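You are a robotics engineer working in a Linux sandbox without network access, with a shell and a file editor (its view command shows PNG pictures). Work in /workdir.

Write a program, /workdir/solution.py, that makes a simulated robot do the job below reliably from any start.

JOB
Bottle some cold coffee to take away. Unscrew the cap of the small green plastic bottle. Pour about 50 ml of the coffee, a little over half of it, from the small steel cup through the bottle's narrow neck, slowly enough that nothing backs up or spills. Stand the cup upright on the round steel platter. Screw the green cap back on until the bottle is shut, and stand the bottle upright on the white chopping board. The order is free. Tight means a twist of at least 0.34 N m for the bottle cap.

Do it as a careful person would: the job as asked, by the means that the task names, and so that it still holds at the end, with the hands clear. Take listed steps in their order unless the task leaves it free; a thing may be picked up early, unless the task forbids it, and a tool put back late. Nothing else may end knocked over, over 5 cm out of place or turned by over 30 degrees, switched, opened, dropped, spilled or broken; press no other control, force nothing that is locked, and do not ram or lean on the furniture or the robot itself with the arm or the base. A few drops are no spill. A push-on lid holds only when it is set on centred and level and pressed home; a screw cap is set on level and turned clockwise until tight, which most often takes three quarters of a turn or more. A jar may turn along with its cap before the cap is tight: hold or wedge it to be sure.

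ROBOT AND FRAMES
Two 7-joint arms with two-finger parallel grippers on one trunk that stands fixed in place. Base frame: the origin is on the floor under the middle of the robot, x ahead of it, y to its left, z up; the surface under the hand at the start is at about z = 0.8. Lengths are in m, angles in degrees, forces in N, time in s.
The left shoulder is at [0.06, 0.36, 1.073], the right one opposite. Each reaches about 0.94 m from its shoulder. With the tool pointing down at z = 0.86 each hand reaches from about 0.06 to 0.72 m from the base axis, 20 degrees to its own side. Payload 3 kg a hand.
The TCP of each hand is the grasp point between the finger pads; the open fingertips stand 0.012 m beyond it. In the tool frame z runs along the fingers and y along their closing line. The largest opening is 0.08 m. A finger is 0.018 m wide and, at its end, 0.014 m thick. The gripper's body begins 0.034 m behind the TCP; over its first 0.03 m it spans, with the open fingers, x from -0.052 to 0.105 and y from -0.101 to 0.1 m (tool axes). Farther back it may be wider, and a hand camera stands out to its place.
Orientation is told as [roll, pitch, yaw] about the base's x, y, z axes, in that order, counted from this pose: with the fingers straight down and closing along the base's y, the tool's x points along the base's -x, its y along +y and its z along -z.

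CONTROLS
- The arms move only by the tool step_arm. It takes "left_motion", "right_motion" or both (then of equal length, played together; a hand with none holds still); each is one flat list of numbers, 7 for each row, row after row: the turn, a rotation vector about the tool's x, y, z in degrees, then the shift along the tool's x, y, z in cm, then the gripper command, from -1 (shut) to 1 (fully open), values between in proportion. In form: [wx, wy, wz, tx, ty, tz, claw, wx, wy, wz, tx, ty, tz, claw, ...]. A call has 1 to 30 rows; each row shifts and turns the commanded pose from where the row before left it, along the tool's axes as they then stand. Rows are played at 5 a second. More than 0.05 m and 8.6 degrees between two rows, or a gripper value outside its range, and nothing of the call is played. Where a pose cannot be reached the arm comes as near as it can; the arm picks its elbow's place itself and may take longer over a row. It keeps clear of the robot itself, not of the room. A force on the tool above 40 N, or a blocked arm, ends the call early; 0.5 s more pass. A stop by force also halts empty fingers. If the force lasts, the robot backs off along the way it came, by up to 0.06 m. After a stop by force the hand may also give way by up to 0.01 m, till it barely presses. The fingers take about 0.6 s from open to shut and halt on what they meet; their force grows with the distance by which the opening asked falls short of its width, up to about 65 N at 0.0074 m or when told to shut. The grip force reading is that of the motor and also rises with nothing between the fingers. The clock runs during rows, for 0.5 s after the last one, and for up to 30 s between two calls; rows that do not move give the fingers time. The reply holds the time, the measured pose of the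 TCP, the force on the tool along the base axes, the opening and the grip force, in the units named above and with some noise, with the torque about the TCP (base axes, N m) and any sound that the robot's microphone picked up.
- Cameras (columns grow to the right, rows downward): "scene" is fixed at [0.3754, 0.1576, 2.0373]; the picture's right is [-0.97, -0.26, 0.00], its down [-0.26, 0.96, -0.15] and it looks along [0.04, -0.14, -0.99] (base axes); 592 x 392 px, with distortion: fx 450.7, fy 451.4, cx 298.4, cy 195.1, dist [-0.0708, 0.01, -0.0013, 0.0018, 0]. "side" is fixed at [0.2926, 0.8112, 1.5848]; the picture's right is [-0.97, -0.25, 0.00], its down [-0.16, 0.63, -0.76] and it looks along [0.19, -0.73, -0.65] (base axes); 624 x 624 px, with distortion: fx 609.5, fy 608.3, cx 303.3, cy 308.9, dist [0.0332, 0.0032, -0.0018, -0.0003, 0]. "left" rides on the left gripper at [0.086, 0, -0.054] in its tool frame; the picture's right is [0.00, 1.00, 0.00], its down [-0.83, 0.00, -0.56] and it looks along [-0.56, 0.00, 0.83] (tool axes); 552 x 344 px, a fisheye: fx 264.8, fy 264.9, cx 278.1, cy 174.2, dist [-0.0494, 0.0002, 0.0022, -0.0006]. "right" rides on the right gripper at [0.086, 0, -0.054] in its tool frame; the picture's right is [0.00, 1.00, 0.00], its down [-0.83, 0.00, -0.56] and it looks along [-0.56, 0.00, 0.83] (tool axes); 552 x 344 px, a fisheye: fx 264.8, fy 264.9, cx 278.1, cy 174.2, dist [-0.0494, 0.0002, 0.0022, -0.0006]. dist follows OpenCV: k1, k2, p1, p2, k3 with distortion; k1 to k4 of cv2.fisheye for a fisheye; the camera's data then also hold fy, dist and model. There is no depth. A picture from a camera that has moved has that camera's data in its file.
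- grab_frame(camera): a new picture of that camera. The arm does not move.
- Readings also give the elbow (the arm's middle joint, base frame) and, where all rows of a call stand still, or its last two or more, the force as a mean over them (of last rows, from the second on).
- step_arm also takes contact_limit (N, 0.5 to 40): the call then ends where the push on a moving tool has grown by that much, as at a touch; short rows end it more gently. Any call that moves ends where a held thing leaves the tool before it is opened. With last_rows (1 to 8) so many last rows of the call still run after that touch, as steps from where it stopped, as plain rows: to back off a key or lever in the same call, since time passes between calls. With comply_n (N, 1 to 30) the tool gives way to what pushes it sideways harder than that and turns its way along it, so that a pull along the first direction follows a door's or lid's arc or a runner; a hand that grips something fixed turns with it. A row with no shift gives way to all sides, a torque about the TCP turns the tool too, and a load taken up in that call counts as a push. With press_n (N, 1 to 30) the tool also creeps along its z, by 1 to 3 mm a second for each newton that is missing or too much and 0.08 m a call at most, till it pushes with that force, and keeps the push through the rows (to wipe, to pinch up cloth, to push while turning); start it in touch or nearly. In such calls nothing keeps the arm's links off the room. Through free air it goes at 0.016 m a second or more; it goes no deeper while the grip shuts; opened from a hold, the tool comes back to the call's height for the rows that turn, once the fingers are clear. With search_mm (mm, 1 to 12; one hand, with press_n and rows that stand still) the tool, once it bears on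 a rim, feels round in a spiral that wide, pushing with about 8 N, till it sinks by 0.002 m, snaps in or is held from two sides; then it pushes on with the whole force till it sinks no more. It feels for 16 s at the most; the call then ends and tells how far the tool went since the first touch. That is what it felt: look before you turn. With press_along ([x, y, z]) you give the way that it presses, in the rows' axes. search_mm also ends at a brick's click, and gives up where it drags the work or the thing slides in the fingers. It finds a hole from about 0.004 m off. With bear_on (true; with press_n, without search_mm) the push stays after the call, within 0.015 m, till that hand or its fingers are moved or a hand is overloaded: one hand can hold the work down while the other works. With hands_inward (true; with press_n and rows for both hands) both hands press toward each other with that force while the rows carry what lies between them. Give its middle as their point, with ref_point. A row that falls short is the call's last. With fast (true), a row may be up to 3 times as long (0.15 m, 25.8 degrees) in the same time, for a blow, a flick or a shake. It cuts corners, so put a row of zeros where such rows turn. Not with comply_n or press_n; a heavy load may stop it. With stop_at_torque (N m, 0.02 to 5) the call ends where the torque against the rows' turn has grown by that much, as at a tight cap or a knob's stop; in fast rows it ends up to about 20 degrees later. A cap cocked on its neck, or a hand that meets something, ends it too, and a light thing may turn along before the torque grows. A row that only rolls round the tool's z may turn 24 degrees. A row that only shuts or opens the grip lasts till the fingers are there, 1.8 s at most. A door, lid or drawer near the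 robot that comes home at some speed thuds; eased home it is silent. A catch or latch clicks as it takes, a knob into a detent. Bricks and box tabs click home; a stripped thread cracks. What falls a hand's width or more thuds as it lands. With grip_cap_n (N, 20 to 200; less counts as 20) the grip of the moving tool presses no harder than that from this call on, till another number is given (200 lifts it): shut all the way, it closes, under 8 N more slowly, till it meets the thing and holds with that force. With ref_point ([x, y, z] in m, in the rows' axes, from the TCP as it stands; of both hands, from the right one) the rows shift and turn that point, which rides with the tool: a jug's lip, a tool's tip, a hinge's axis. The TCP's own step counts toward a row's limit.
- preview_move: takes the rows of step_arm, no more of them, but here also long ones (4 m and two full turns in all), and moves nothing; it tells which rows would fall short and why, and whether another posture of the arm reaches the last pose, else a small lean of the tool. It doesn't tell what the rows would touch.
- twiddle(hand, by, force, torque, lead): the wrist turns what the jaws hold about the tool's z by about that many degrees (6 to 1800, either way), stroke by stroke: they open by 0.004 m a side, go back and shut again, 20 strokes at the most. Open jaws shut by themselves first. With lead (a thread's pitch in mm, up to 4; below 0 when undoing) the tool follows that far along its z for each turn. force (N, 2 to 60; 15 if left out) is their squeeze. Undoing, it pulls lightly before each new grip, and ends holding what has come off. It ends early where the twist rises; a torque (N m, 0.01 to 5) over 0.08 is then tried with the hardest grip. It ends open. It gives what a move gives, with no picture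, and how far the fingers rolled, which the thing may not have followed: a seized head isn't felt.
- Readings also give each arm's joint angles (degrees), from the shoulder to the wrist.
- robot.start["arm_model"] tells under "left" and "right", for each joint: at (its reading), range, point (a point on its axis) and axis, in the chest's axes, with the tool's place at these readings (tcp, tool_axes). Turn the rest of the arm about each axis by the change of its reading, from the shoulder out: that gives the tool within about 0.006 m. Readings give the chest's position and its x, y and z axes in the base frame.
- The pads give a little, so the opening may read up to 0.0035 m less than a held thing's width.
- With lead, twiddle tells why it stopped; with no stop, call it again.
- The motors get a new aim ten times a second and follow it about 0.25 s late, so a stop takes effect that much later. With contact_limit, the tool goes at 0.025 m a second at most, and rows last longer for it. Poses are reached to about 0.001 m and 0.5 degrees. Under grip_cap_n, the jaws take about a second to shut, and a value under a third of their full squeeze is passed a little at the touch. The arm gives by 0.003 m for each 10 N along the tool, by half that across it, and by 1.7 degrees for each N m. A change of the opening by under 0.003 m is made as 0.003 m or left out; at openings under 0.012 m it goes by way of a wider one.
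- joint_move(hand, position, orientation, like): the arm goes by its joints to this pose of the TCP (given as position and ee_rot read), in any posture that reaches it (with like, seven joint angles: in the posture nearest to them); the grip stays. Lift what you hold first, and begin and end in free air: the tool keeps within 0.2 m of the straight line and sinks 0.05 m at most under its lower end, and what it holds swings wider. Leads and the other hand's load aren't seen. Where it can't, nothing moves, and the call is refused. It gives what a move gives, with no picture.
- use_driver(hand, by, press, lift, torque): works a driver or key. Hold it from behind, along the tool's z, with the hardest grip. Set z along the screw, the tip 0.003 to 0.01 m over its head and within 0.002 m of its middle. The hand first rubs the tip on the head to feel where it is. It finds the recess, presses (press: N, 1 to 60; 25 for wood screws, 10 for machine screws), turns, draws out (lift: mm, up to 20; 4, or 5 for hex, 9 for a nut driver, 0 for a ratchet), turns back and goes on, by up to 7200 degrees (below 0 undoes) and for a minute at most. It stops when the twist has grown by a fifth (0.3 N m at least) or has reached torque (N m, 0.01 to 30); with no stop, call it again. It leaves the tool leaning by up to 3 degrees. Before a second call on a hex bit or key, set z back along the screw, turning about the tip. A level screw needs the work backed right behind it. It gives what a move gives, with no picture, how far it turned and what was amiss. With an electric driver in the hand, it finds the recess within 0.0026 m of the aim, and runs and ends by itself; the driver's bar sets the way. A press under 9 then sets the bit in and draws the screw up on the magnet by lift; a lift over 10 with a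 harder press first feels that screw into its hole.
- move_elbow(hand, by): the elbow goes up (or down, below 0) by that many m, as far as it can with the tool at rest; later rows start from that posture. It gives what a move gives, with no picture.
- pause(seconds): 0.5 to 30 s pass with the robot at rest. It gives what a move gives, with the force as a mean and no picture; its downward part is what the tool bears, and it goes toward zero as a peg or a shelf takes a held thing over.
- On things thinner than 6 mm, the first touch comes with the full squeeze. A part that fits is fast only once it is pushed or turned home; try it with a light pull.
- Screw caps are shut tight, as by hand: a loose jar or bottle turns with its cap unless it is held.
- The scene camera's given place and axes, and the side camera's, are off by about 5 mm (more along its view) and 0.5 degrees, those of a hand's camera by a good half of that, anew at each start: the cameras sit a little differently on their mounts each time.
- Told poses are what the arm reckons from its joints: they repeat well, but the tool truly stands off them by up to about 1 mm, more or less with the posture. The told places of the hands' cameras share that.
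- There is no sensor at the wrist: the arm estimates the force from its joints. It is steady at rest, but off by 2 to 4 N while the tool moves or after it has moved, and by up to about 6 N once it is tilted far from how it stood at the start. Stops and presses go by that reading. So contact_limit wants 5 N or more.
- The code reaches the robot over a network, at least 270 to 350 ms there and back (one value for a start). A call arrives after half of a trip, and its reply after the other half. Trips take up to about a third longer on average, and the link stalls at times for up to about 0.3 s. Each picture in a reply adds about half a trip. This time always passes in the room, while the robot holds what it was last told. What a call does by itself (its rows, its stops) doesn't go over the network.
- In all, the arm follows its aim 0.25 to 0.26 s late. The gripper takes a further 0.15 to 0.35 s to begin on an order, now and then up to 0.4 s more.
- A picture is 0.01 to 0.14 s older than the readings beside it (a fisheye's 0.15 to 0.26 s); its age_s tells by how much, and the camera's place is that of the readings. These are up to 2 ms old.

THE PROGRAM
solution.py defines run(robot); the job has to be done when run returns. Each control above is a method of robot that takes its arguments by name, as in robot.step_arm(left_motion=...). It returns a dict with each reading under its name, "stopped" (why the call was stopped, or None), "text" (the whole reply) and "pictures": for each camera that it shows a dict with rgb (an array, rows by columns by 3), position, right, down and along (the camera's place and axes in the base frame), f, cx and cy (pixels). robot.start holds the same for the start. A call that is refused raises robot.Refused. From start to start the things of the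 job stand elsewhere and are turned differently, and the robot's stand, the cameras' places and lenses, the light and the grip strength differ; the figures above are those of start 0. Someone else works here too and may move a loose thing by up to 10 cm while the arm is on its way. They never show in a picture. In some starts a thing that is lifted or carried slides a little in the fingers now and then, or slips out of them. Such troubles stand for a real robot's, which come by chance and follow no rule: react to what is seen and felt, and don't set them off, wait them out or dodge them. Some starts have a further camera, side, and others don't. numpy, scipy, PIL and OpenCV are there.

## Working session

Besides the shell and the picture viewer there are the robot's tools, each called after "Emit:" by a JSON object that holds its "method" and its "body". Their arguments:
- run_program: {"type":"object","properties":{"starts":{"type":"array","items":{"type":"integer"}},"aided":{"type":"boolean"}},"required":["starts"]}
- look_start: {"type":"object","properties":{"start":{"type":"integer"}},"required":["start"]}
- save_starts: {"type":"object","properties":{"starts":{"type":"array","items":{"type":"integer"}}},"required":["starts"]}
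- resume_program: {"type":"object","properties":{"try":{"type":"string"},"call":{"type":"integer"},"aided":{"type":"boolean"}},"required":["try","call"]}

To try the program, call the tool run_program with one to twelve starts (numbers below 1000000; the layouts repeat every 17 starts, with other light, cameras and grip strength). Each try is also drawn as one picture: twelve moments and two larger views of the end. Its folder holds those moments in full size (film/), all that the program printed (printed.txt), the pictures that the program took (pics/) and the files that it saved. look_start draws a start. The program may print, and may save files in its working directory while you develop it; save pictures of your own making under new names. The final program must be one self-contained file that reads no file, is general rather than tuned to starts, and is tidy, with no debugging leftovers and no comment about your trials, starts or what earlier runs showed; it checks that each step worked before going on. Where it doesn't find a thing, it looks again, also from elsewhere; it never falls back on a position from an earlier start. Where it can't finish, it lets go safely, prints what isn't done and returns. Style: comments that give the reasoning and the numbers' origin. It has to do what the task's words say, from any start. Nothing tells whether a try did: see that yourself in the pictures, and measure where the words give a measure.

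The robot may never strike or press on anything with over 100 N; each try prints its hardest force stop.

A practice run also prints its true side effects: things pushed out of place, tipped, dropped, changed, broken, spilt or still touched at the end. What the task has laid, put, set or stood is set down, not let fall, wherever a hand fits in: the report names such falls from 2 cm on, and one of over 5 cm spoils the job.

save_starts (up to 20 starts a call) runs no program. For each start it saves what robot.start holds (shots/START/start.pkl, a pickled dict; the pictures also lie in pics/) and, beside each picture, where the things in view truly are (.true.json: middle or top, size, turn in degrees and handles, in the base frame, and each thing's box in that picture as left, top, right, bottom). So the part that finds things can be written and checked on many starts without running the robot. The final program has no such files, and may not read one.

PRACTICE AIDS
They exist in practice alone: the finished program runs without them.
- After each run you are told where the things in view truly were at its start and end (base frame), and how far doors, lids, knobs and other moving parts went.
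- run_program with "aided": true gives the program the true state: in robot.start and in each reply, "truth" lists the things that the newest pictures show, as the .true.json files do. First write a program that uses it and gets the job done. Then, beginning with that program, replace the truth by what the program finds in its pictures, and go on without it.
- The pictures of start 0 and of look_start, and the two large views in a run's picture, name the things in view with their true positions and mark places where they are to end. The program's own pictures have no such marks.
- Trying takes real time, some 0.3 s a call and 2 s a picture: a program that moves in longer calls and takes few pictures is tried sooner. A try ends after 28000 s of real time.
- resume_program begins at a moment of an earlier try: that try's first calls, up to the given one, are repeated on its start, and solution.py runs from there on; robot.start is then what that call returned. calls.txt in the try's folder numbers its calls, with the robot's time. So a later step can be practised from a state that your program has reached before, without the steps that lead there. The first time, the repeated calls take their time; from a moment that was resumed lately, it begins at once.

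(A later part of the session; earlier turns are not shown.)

View /tmp/m_scene0.png

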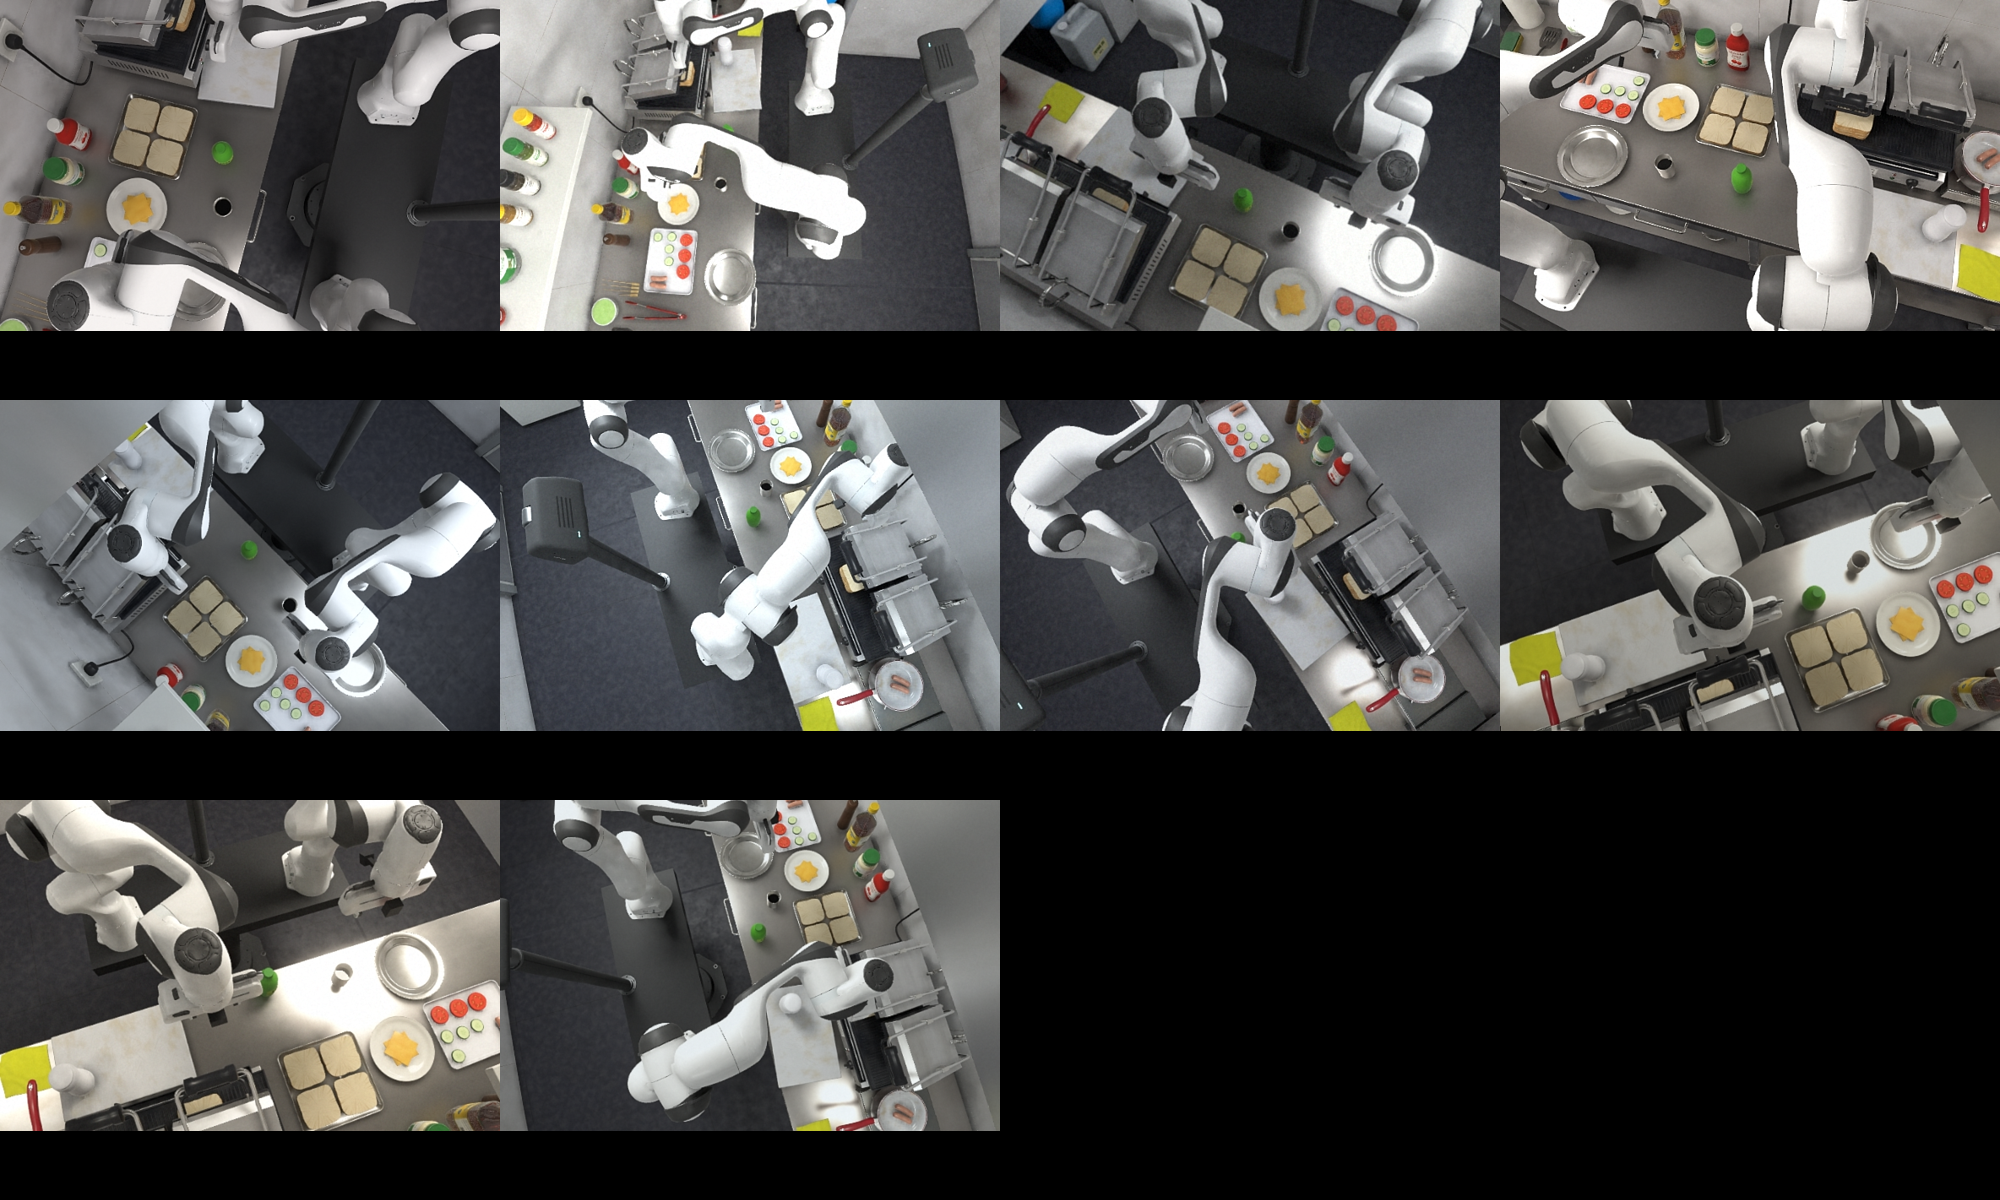

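View /tmp/m_scene1.png

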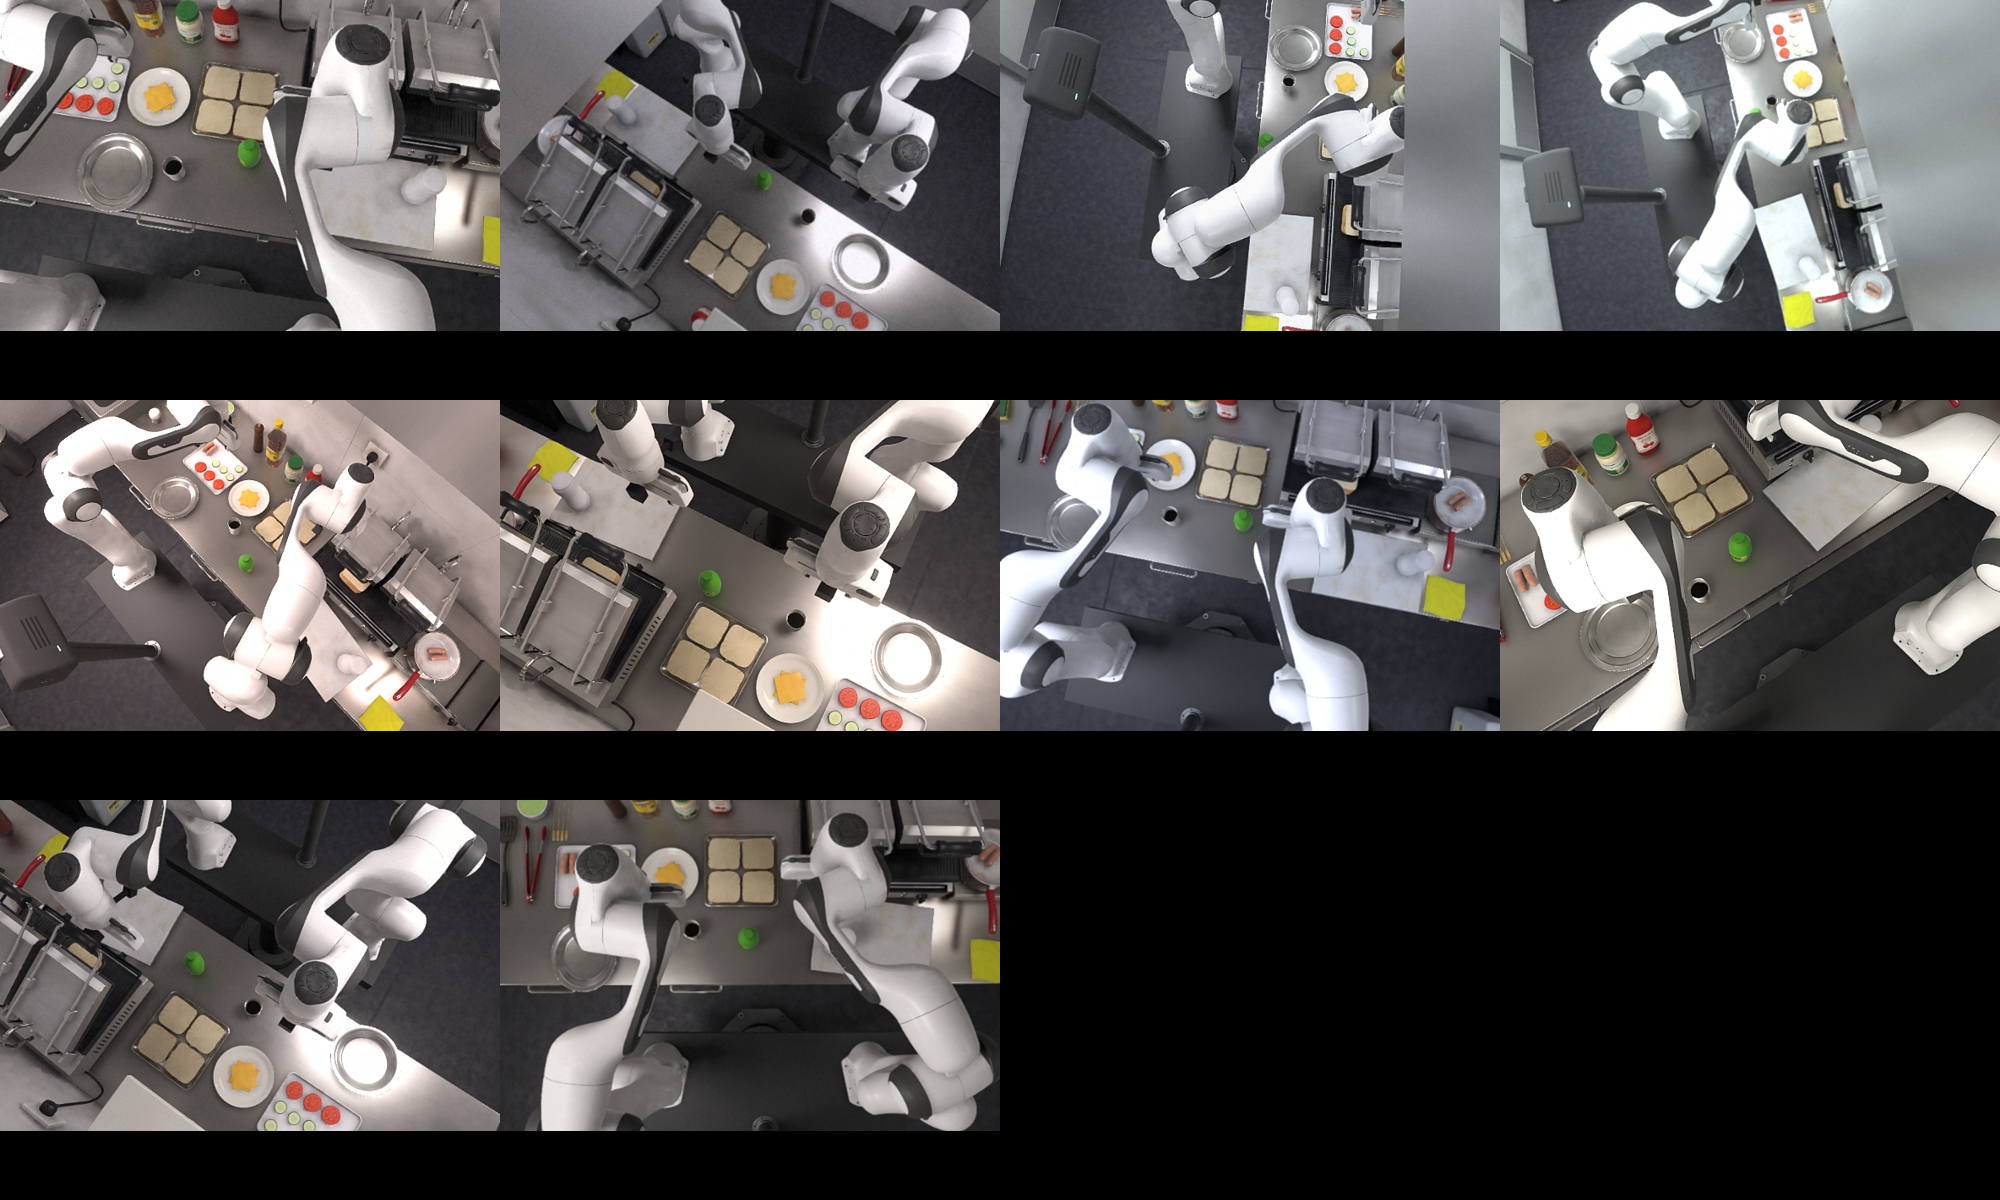

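View /tmp/m_side0.png

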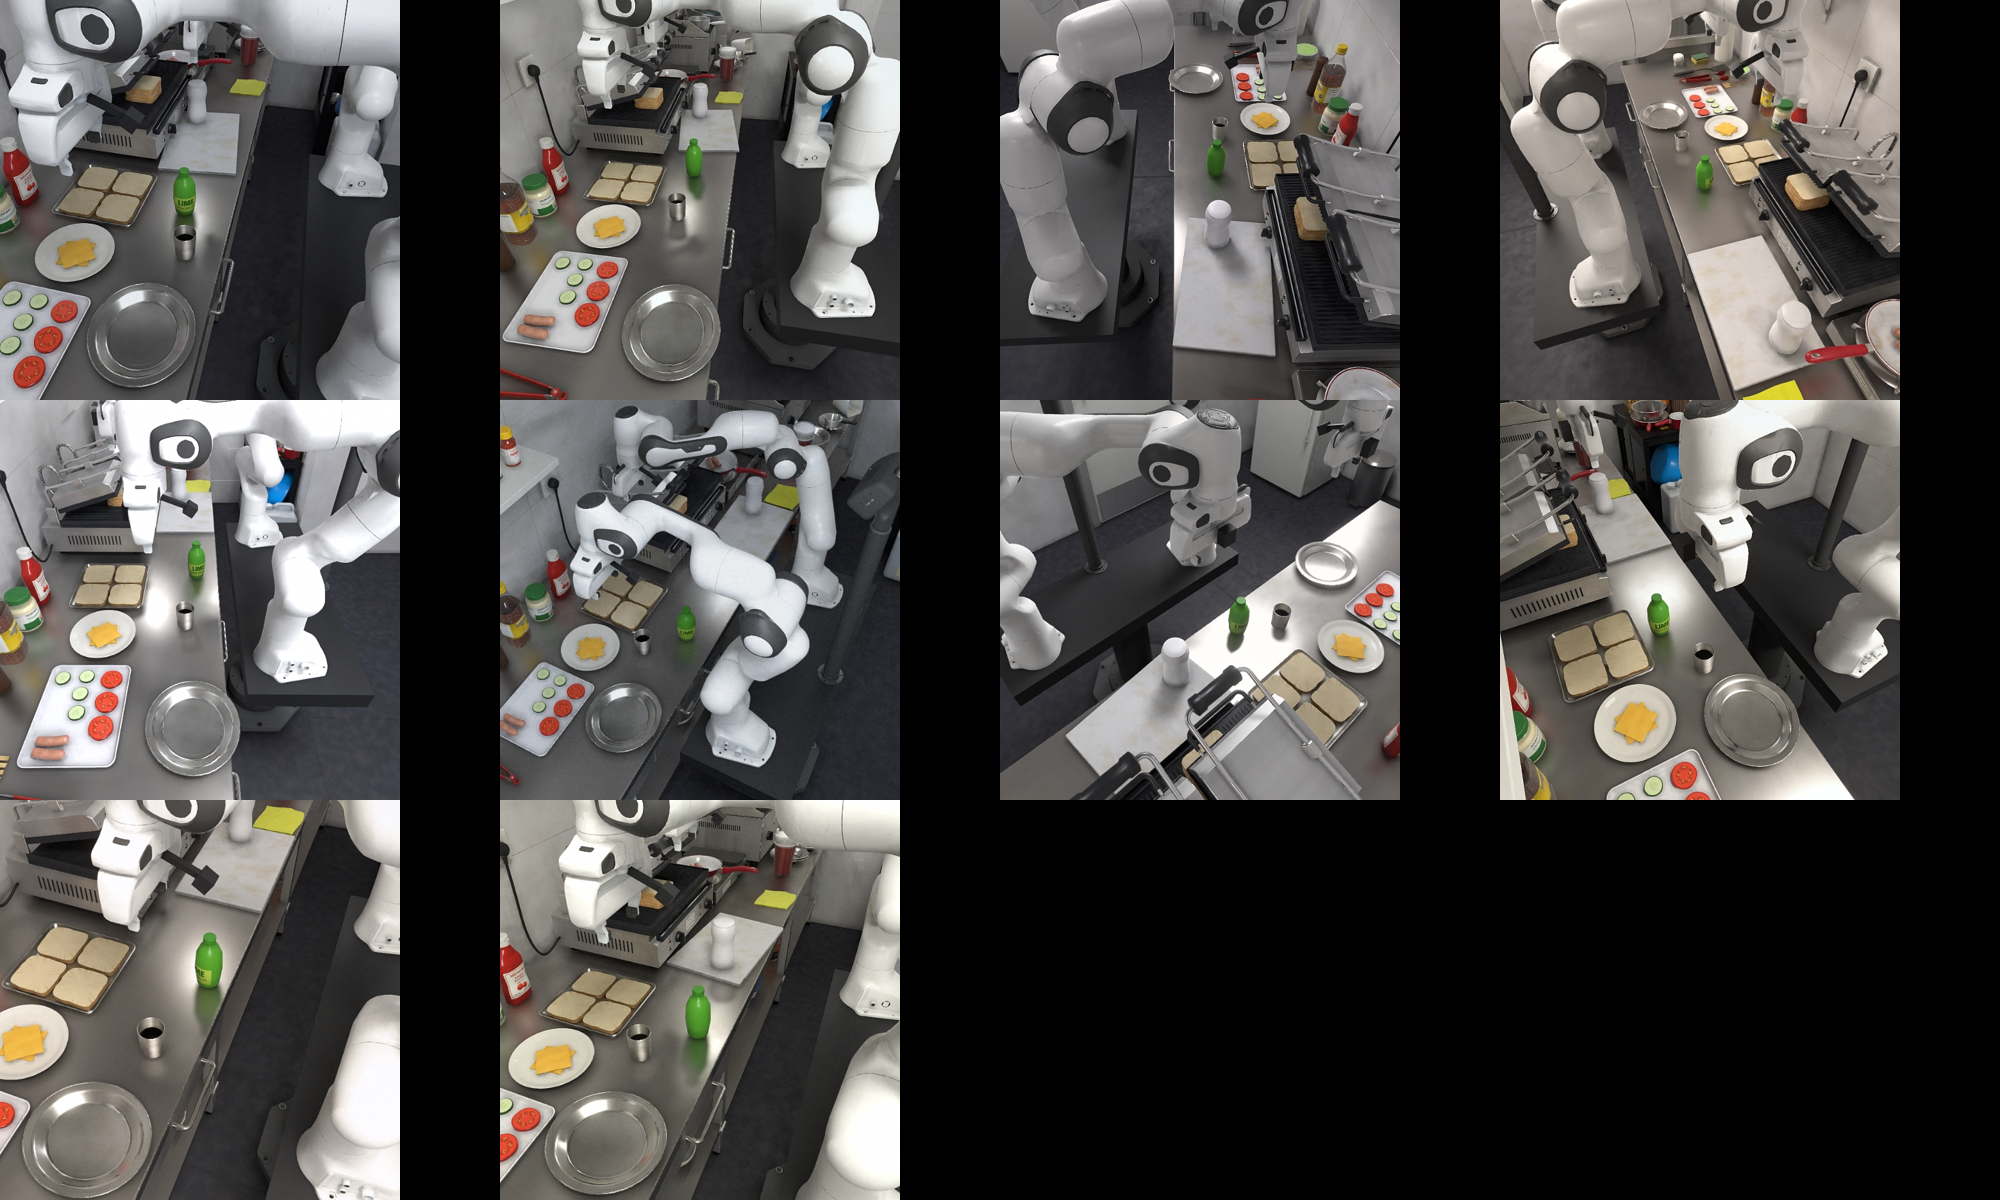

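View /tmp/m_side1.png

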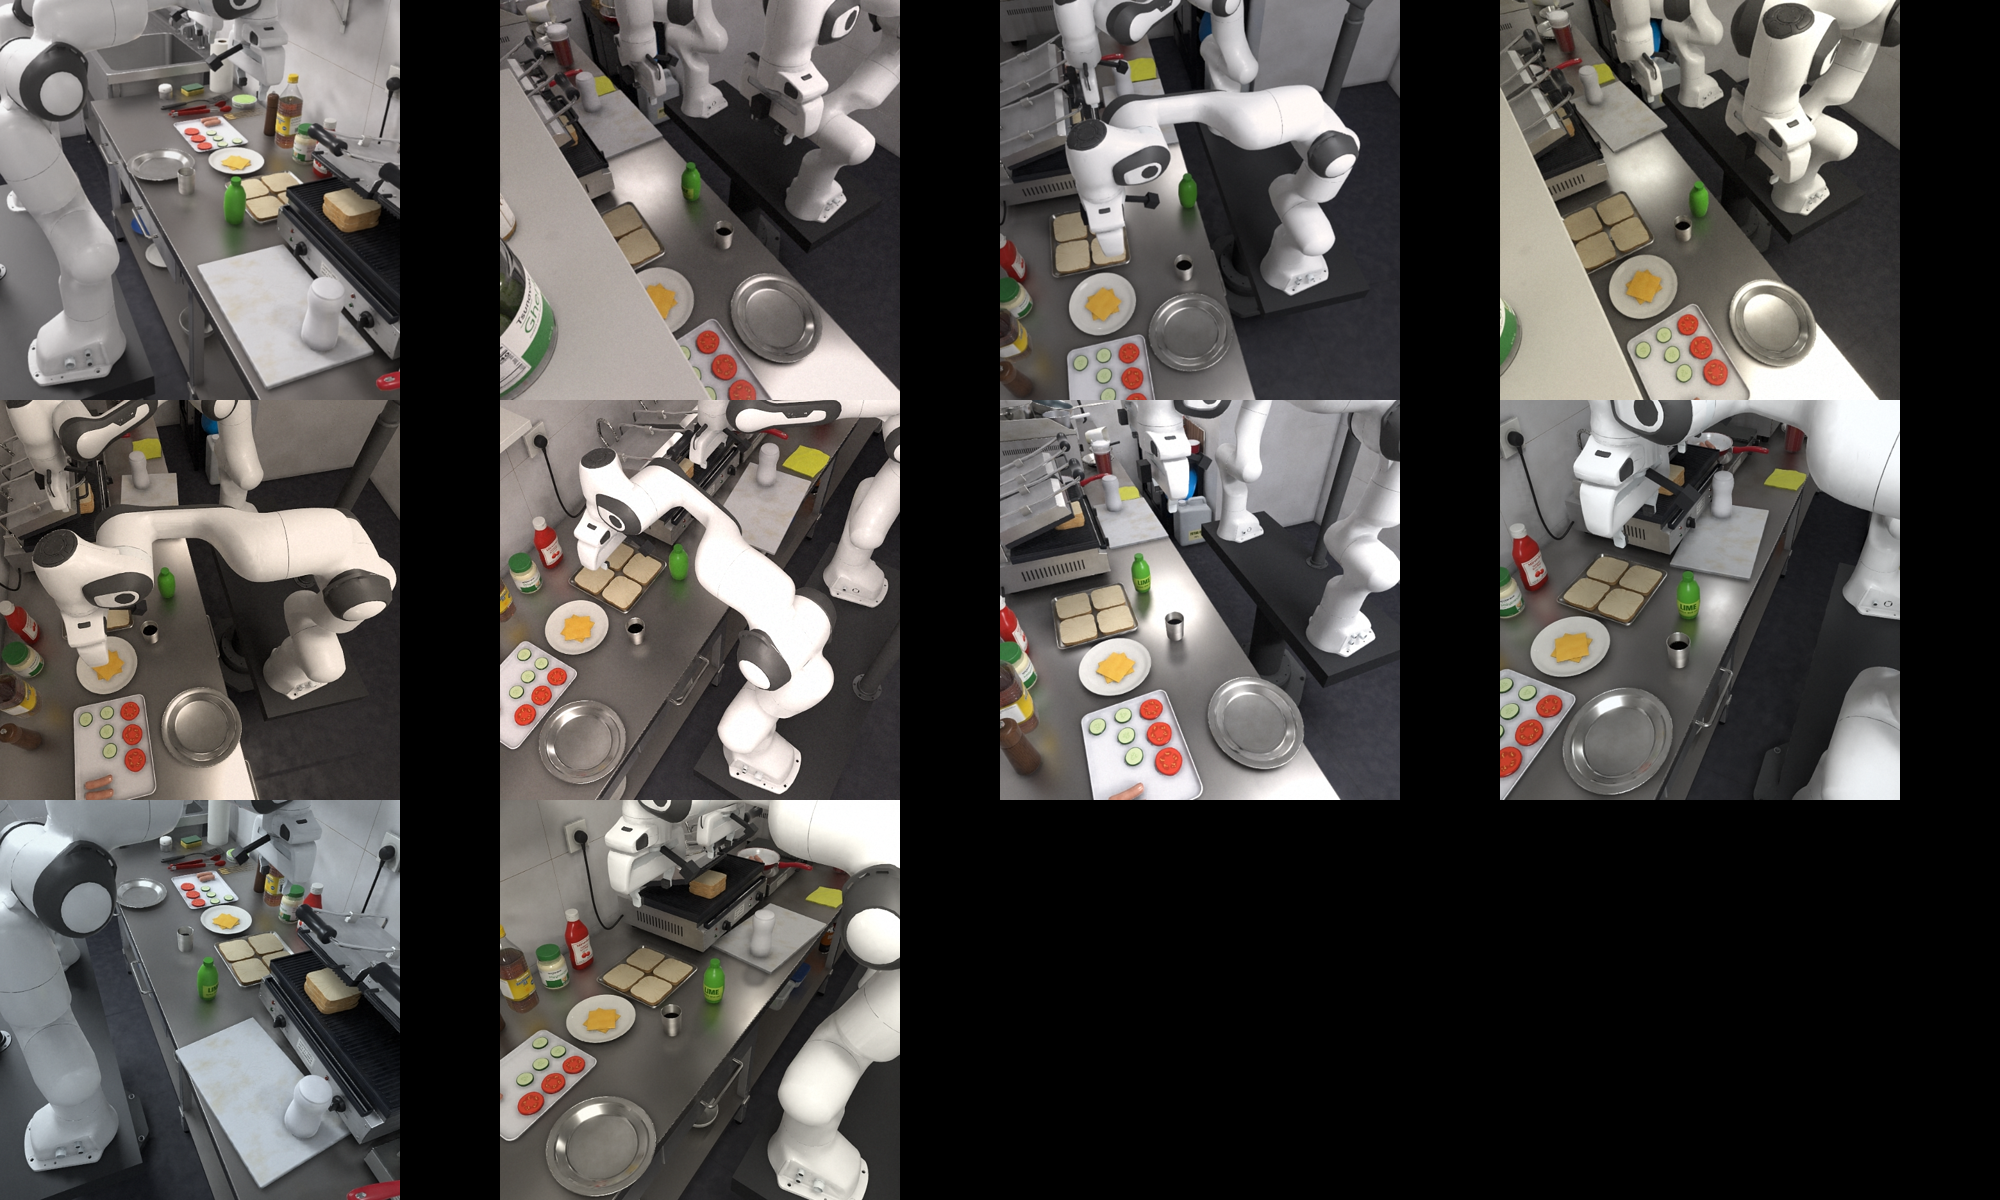

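```bash
cd /workdir; python3 -c "
from PIL import Image
import json
W=Image.new('RGB',(1600,800))
x=0
for s in [0,8,9,10]:
    im=Image.open(f'shots/{s}/pics/000_side.png')
    T={t['name']:t for t in json.load(open(f'shots/{s}/pics/000_side.true.json'))['things']}
    for j,(n,h) in enumerate([('lime juice bottle',55),('steel cup',40)]):
        b=T[n]['box'];cx=(b[0]+b[2])//2;cy=(b[1]+b[3])//2-4
        W.paste(im.crop((cx-h,cy-h,cx+h,cy+h)).resize((400,400),Image.BICUBIC),(x,400*j))
    x+=400
W.save('/tmp/a.png')
W=Image.new('RGB',(1600,600))
W.paste(Image.open('shots/8/pics/000_side.png').crop((110,0,370,230)).resize((676,598),Image.BICUBIC),(0,0))
W.paste(Image.open('shots/4/pics/000_side.png').crop((160,0,360,260)).resize((460,598),Image.BICUBIC),(680,0))
W.paste(Image.open('shots/6/pics/000_side.png').crop((210,10,410,270)).resize((460,598),Image.BICUBIC),(1140,0))
W.save('/tmp/b.png')
"
```

```text
(no output)
```

View /tmp/a.png

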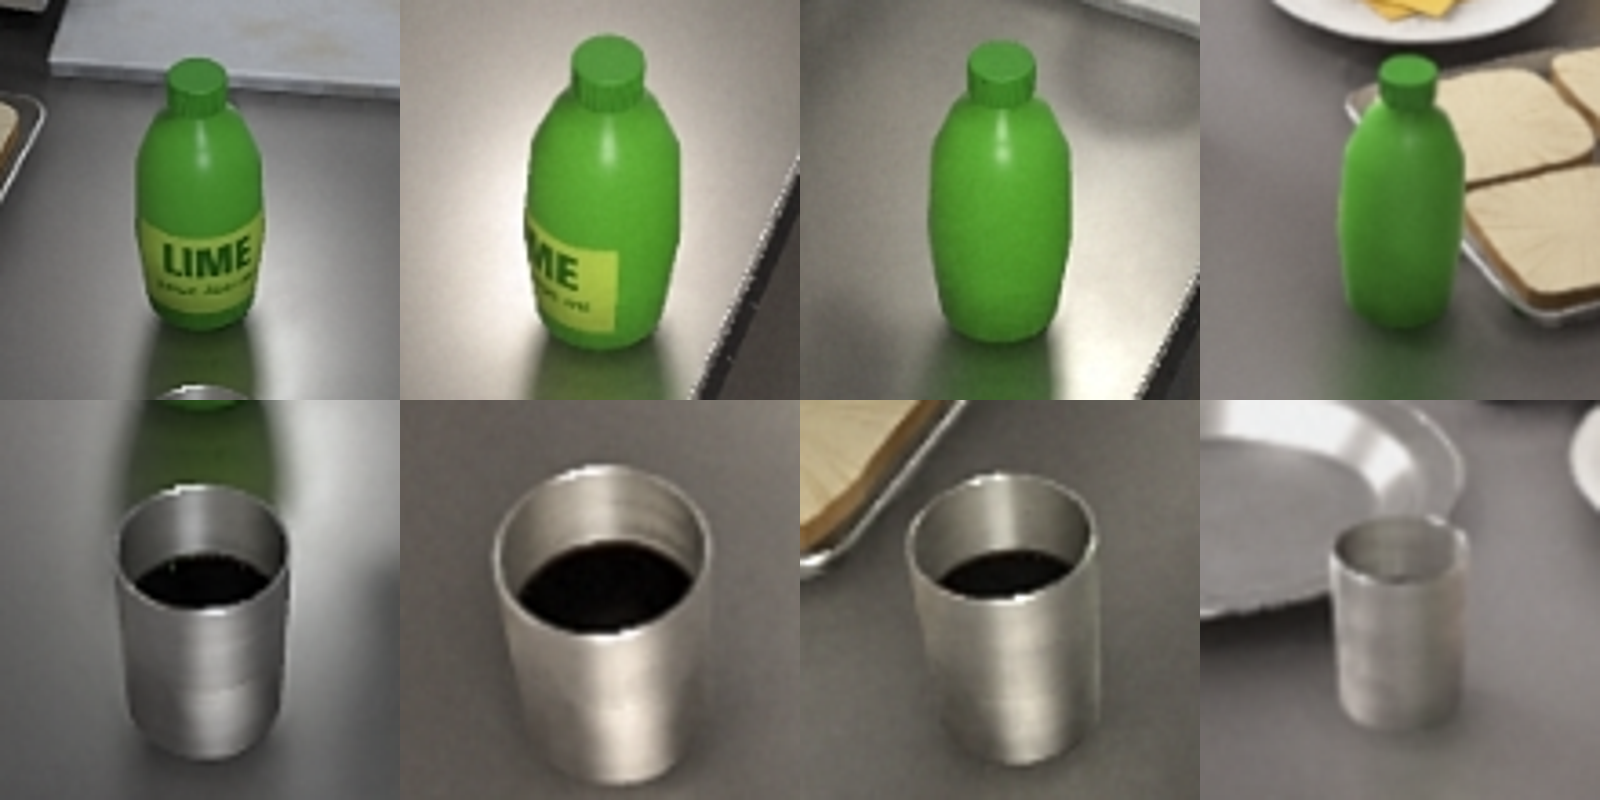

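View /tmp/b.png

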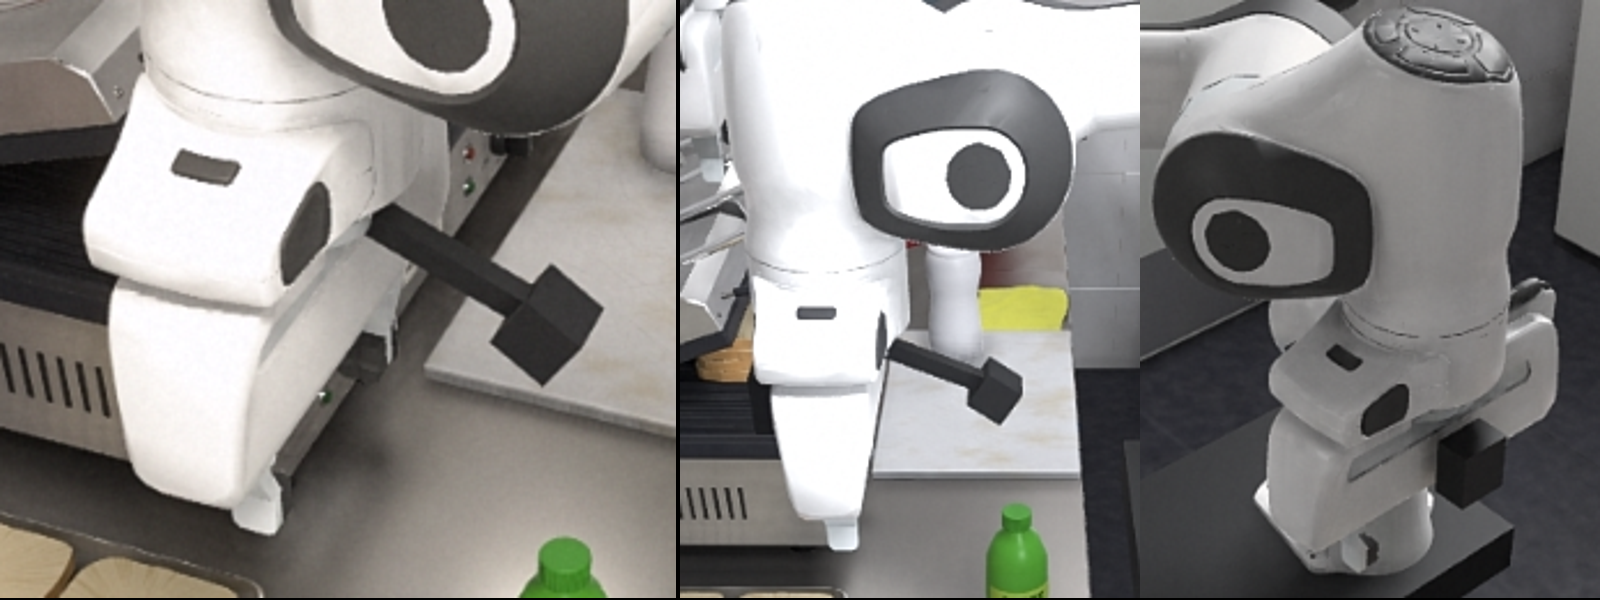

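```bash
mkdir -p /workdir/dev; cd /workdir; cat > dev/kin.py <<'E'
import numpy as np, pickle
from scipy.spatial.transform import Rotation as Rot
DOWN=np.diag([-1.,1.,-1.])
def rot(axis,deg):
    a=np.asarray(axis,float); t=np.radians(deg)
    K=np.array([[0,-a[2],a[1]],[a[2],0,-a[0]],[-a[1],a[0],0]])
    return np.eye(3)+np.sin(t)*K+(1-np.cos(t))*K@K
def side(heading,dip):
    """fingers toward heading, dipped by dip, camera on top"""
    h,d=np.radians(heading),np.radians(dip)
    z=np.array([np.cos(h)*np.cos(d),np.sin(h)*np.cos(d),-np.sin(d)])
    x=np.array([np.cos(h)*np.sin(d),np.sin(h)*np.sin(d),np.cos(d)])
    return np.column_stack([x,np.cross(z,x),z])
class Arm:
    def __init__(s,start,hand):
        m=start['arm_model'][hand]; C=np.array(start['chest axes']).T; c=np.array(start['chest position'])
        s.at=np.array(m['at']); s.lo,s.hi=np.array(m['range']).T
        s.pt=np.array(m['point'])@C.T+c; s.ax=np.array(m['axis'])@C.T; s.ax/=np.linalg.norm(s.ax,axis=1)[:,None]
        s.tcp=C@np.array(m['tcp'])+c; s.R=C@np.array(m['tool_axes']).T
    def fk(s,q):
        R=np.eye(3);t=np.zeros(3);P=[];A=[]
        for i in range(7):
            P.append(R@s.pt[i]+t);A.append(R@s.ax[i])
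            Ri=rot(s.ax[i],q[i]-s.at[i]); t=t+R@(s.pt[i]-Ri@s.pt[i]); R=R@Ri
        return R@s.tcp+t,R@s.R,np.array(P),np.array(A)
    def ik(s,p,R,q,n=40,k=0.3):
        q=np.array(q,float); mid=(s.lo+s.hi)/2; half=(s.hi-s.lo)/2
        for it in range(n):
            p0,R0,P,A=s.fk(q)
            e=np.r_[p-p0,0.3*Rot.from_matrix(R@R0.T).as_rotvec()]
            J=np.vstack([np.cross(A,p0-P).T,0.3*A.T])
            Ji=J.T@np.linalg.inv(J@J.T+1e-4*np.eye(6))
            u=(q-mid)/half
            g=-k*u**7 if it<n-5 else 0*u
            dq=Ji@e+(np.eye(7)-Ji@J)@g
            dq*=min(1,0.3/max(abs(dq).max(),1e-9))
            q=np.clip(q+np.degrees(dq),s.lo,s.hi)
        return q,np.linalg.norm(e),min((q-s.lo).min(),(s.hi-q).min())
E
cat > dev/k1.py <<'E'
import sys; sys.path.insert(0,'dev')
from kin import *
np.set_printoptions(precision=0,suppress=True,linewidth=200)
st=pickle.load(open('shots/0/start.pkl','rb'))
rng=np.random.default_rng(0)
def sols(a,p,R):
    out=[]
    for q5 in (-110,110):
      for q7 in (-150,-45,60):
        q,e,m=a.ik(np.array(p),R,[20,20,0,120,q5,60,q7])
        if e<1e-3 and not any(abs(q-o[0]).max()<40 for o in out): out.append((q,m))
    return out
L=Arm(st,'left');Rr=Arm(st,'right')
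print('right bottle')
for p in [(0.32,0.02,.855),(0.45,0.05,.855),(0.58,-0.05,.855),(0.41,0.27,.855)]:
  for h in (20,45,70,90,110):
    print(p,h,[(str(q),round(m),str(Rr.fk(q)[2][3]*100)) for q,m in sols(Rr,p,side(h,5))])
print('left cup')
for p in [(0.35,0.27,.86),(0.48,0.15,.86),(0.55,0.3,.86)]:
  for h in (30,0,-30,-60,-90,-120):
    print(p,h,[(str(q),round(m),str(L.fk(q)[2][3]*100)) for q,m in sols(L,p,side(h,25))])
E
python3 dev/k1.py
```

```text
right bottle
(0.32, 0.02, 0.855) 20 [('[  55.   23.   19.  153. -127.   88.   -8.]', 21, '[ 15. -18. 133.]'), ('[-27.  94.  54. 157. 154. 113. -78.]', 5, '[ 37. -44. 100.]')]
(0.32, 0.02, 0.855) 45 [('[  79.   20.  -13.  160. -159.   83.    4.]', 5, '[ 11. -18. 134.]'), ('[-41.  81.  56. 158. 150.  74. -70.]', 14, '[ 35. -52. 108.]')]
(0.32, 0.02, 0.855) 70 [('[ 139.   66.  -57.  160. -162.   88.   56.]', 2, '[-13. -11. 116.]'), ('[ -7.  29.  43. 157. 145.  73. -16.]', 17, '[ 27. -33. 132.]')]
(0.32, 0.02, 0.855) 90 [('[ 137.   91.  -55.  158. -157.  112.   75.]', 7, '[-13. -10. 102.]'), ('[ 16.  23.  18. 152. 122.  76.   1.]', 22, '[ 24. -28. 133.]')]
(0.32, 0.02, 0.855) 110 [('[ 21.  26.  10. 143.  98.  79.  10.]', 31, '[ 25. -27. 132.]')]
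(0.45, 0.05, 0.855) 20 [('[  53.   28.    4.  139. -142.   76.  -10.]', 22, '[ 19. -18. 131.]'), ('[-32.  93.  63. 142. 162.  92. -76.]', 2, '[ 36. -46. 102.]')]
(0.45, 0.05, 0.855) 45 [('[ 110.   47.  -53.  141. -163.   67.   33.]', 1, '[  3.  -9. 125.]'), ('[-35.  74.  62. 140. 157.  61. -58.]', 7, '[ 36. -48. 112.]')]
(0.45, 0.05, 0.855) 70 [('[ 125.   89.  -63.  142. -163.   89.   73.]', 1, '[ -6.  -6. 104.]'), ('[  4.  32.  30. 138. 139.  65.  -3.]', 25, '[ 29. -30. 130.]')]
(0.45, 0.05, 0.855) 90 [('[ -32.   93.   54.  112. -118.  -27. -171.]', 6, '[ 36. -47. 101.]'), ('[ 15.  32.  15. 131. 114.  70.  12.]', 43, '[ 28. -28. 130.]')]
(0.45, 0.05, 0.855) 110 [('[ 19.  37.   8. 121.  91.  79.  22.]', 53, '[ 30. -27. 128.]')]
(0.58, -0.05, 0.855) 20 [('[  57.   32.  -20.  134. -160.   67.    4.]', 4, '[ 21. -18. 130.]'), ('[-48.  85.  65. 135. 162.  68. -69.]', 2, '[ 33. -55. 106.]')]
(0.58, -0.05, 0.855) 45 [('[ 107.   84.  -64.  135. -164.   74.   69.]', 0, '[  4.  -3. 107.]'), ('[-19.  40.  41. 132. 150.  59. -14.]', 14, '[ 31. -39. 127.]')]
(0.58, -0.05, 0.855) 70 [('[ -47.   99.   58.  109. -111.  -22. -179.]', 0, '[ 32. -53.  98.]'), ('[  3.  34.  14. 126. 120.  68.  13.]', 44, '[ 30. -33. 129.]')]
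(0.58, -0.05, 0.855) 90 [('[  9.  39.   4. 117.  98.  78.  24.]', 57, '[ 32. -31. 127.]')]
(0.58, -0.05, 0.855) 110 [('[ 11.  46.   0. 102.  80.  90.  31.]', 53, '[ 34. -31. 123.]')]
(0.41, 0.27, 0.855) 20 [('[  66.   46.    7.  104. -125.   70.  -28.]', 39, '[ 17. -10. 124.]')]
(0.41, 0.27, 0.855) 45 [('[  77.   42.  -13.  109. -153.   55.   -5.]', 11, '[ 14. -10. 125.]')]
(0.41, 0.27, 0.855) 70 [('[  8.  62.  52. 107. 154.  44. -31.]', 10, '[ 35. -25. 118.]')]
(0.41, 0.27, 0.855) 90 [('[ 23.  50.  34. 105. 126.  46.   6.]', 38, '[ 31. -21. 122.]')]
(0.41, 0.27, 0.855) 110 [('[ 31.  50.  21.  98. 101.  59.  28.]', 49, '[ 30. -18. 121.]')]
left cup
(0.35, 0.27, 0.86) 30 [('[  30.   -2.   15.  173. -100.   62.  -10.]', 1, '[ 11.  31. 139.]'), ('[ 126.   59.  -38.  161.  112.  -21. -164.]', 12, '[ -8.   8. 118.]')]
(0.35, 0.27, 0.86) 0 [('[  -3.  -93.  156.  171.  155.   19. -179.]', 3, '[-25.  31.  98.]')]
(0.35, 0.27, 0.86) -30 []
(0.35, 0.27, 0.86) -60 []
(0.35, 0.27, 0.86) -90 [('[  3.   5. -15. 162.  72.  70.  13.]', 12, '[ 17.  38. 138.]')]
(0.35, 0.27, 0.86) -120 [('[ -9.  13.   0. 149.  47.  77.  15.]', 25, '[ 21.  38. 136.]')]
(0.48, 0.15, 0.86) 30 [('[ 30.  16.  14. 144. -98.  64. -22.]', 30, '[ 19.  26. 135.]')]
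(0.48, 0.15, 0.86) 0 [('[  24.   11.   11.  153. -138.   53.  -14.]', 21, '[ 18.  29. 137.]')]
(0.48, 0.15, 0.86) -30 []
(0.48, 0.15, 0.86) -60 [('[ -79.   91.   61.  140. -144.    9. -148.]', 8, '[ 19.  65. 103.]'), ('[ 11.  11.   4. 151. 128.  53.  15.]', 23, '[ 20.  33. 137.]')]
(0.48, 0.15, 0.86) -90 [('[ 12.  18.  -4. 141.  89.  65.  23.]', 33, '[ 23.  33. 135.]')]
(0.48, 0.15, 0.86) -120 [('[-12.  28.  20. 127.  52.  72.  30.]', 47, '[ 28.  38. 132.]')]
(0.55, 0.3, 0.86) 30 [('[  16.   14.    2.  146. -123.   54.  -18.]', 28, '[ 21.  31. 136.]'), ('[  94.   69.  -58.  153.   30.  -26. -115.]', 7, '[ 11.   5. 115.]')]
(0.55, 0.3, 0.86) 0 []
(0.55, 0.3, 0.86) -30 [('[  1.  13.  -1. 149. 143.  50.  12.]', 21, '[ 21.  36. 136.]')]
(0.55, 0.3, 0.86) -60 [('[ -70.   66.   49.  122. -128.  -25. -150.]', 8, '[ 22.  63. 115.]'), ('[  1.  18.  -9. 142. 102.  61.  23.]', 32, '[ 23.  37. 135.]')]
(0.55, 0.3, 0.86) -90 [('[  2.  26. -15. 127.  72.  78.  26.]', 47, '[ 27.  37. 132.]')]
(0.55, 0.3, 0.86) -120 [('[-20.  36.  11. 110.  39.  86.  30.]', 63, '[ 30.  43. 128.]')]
```

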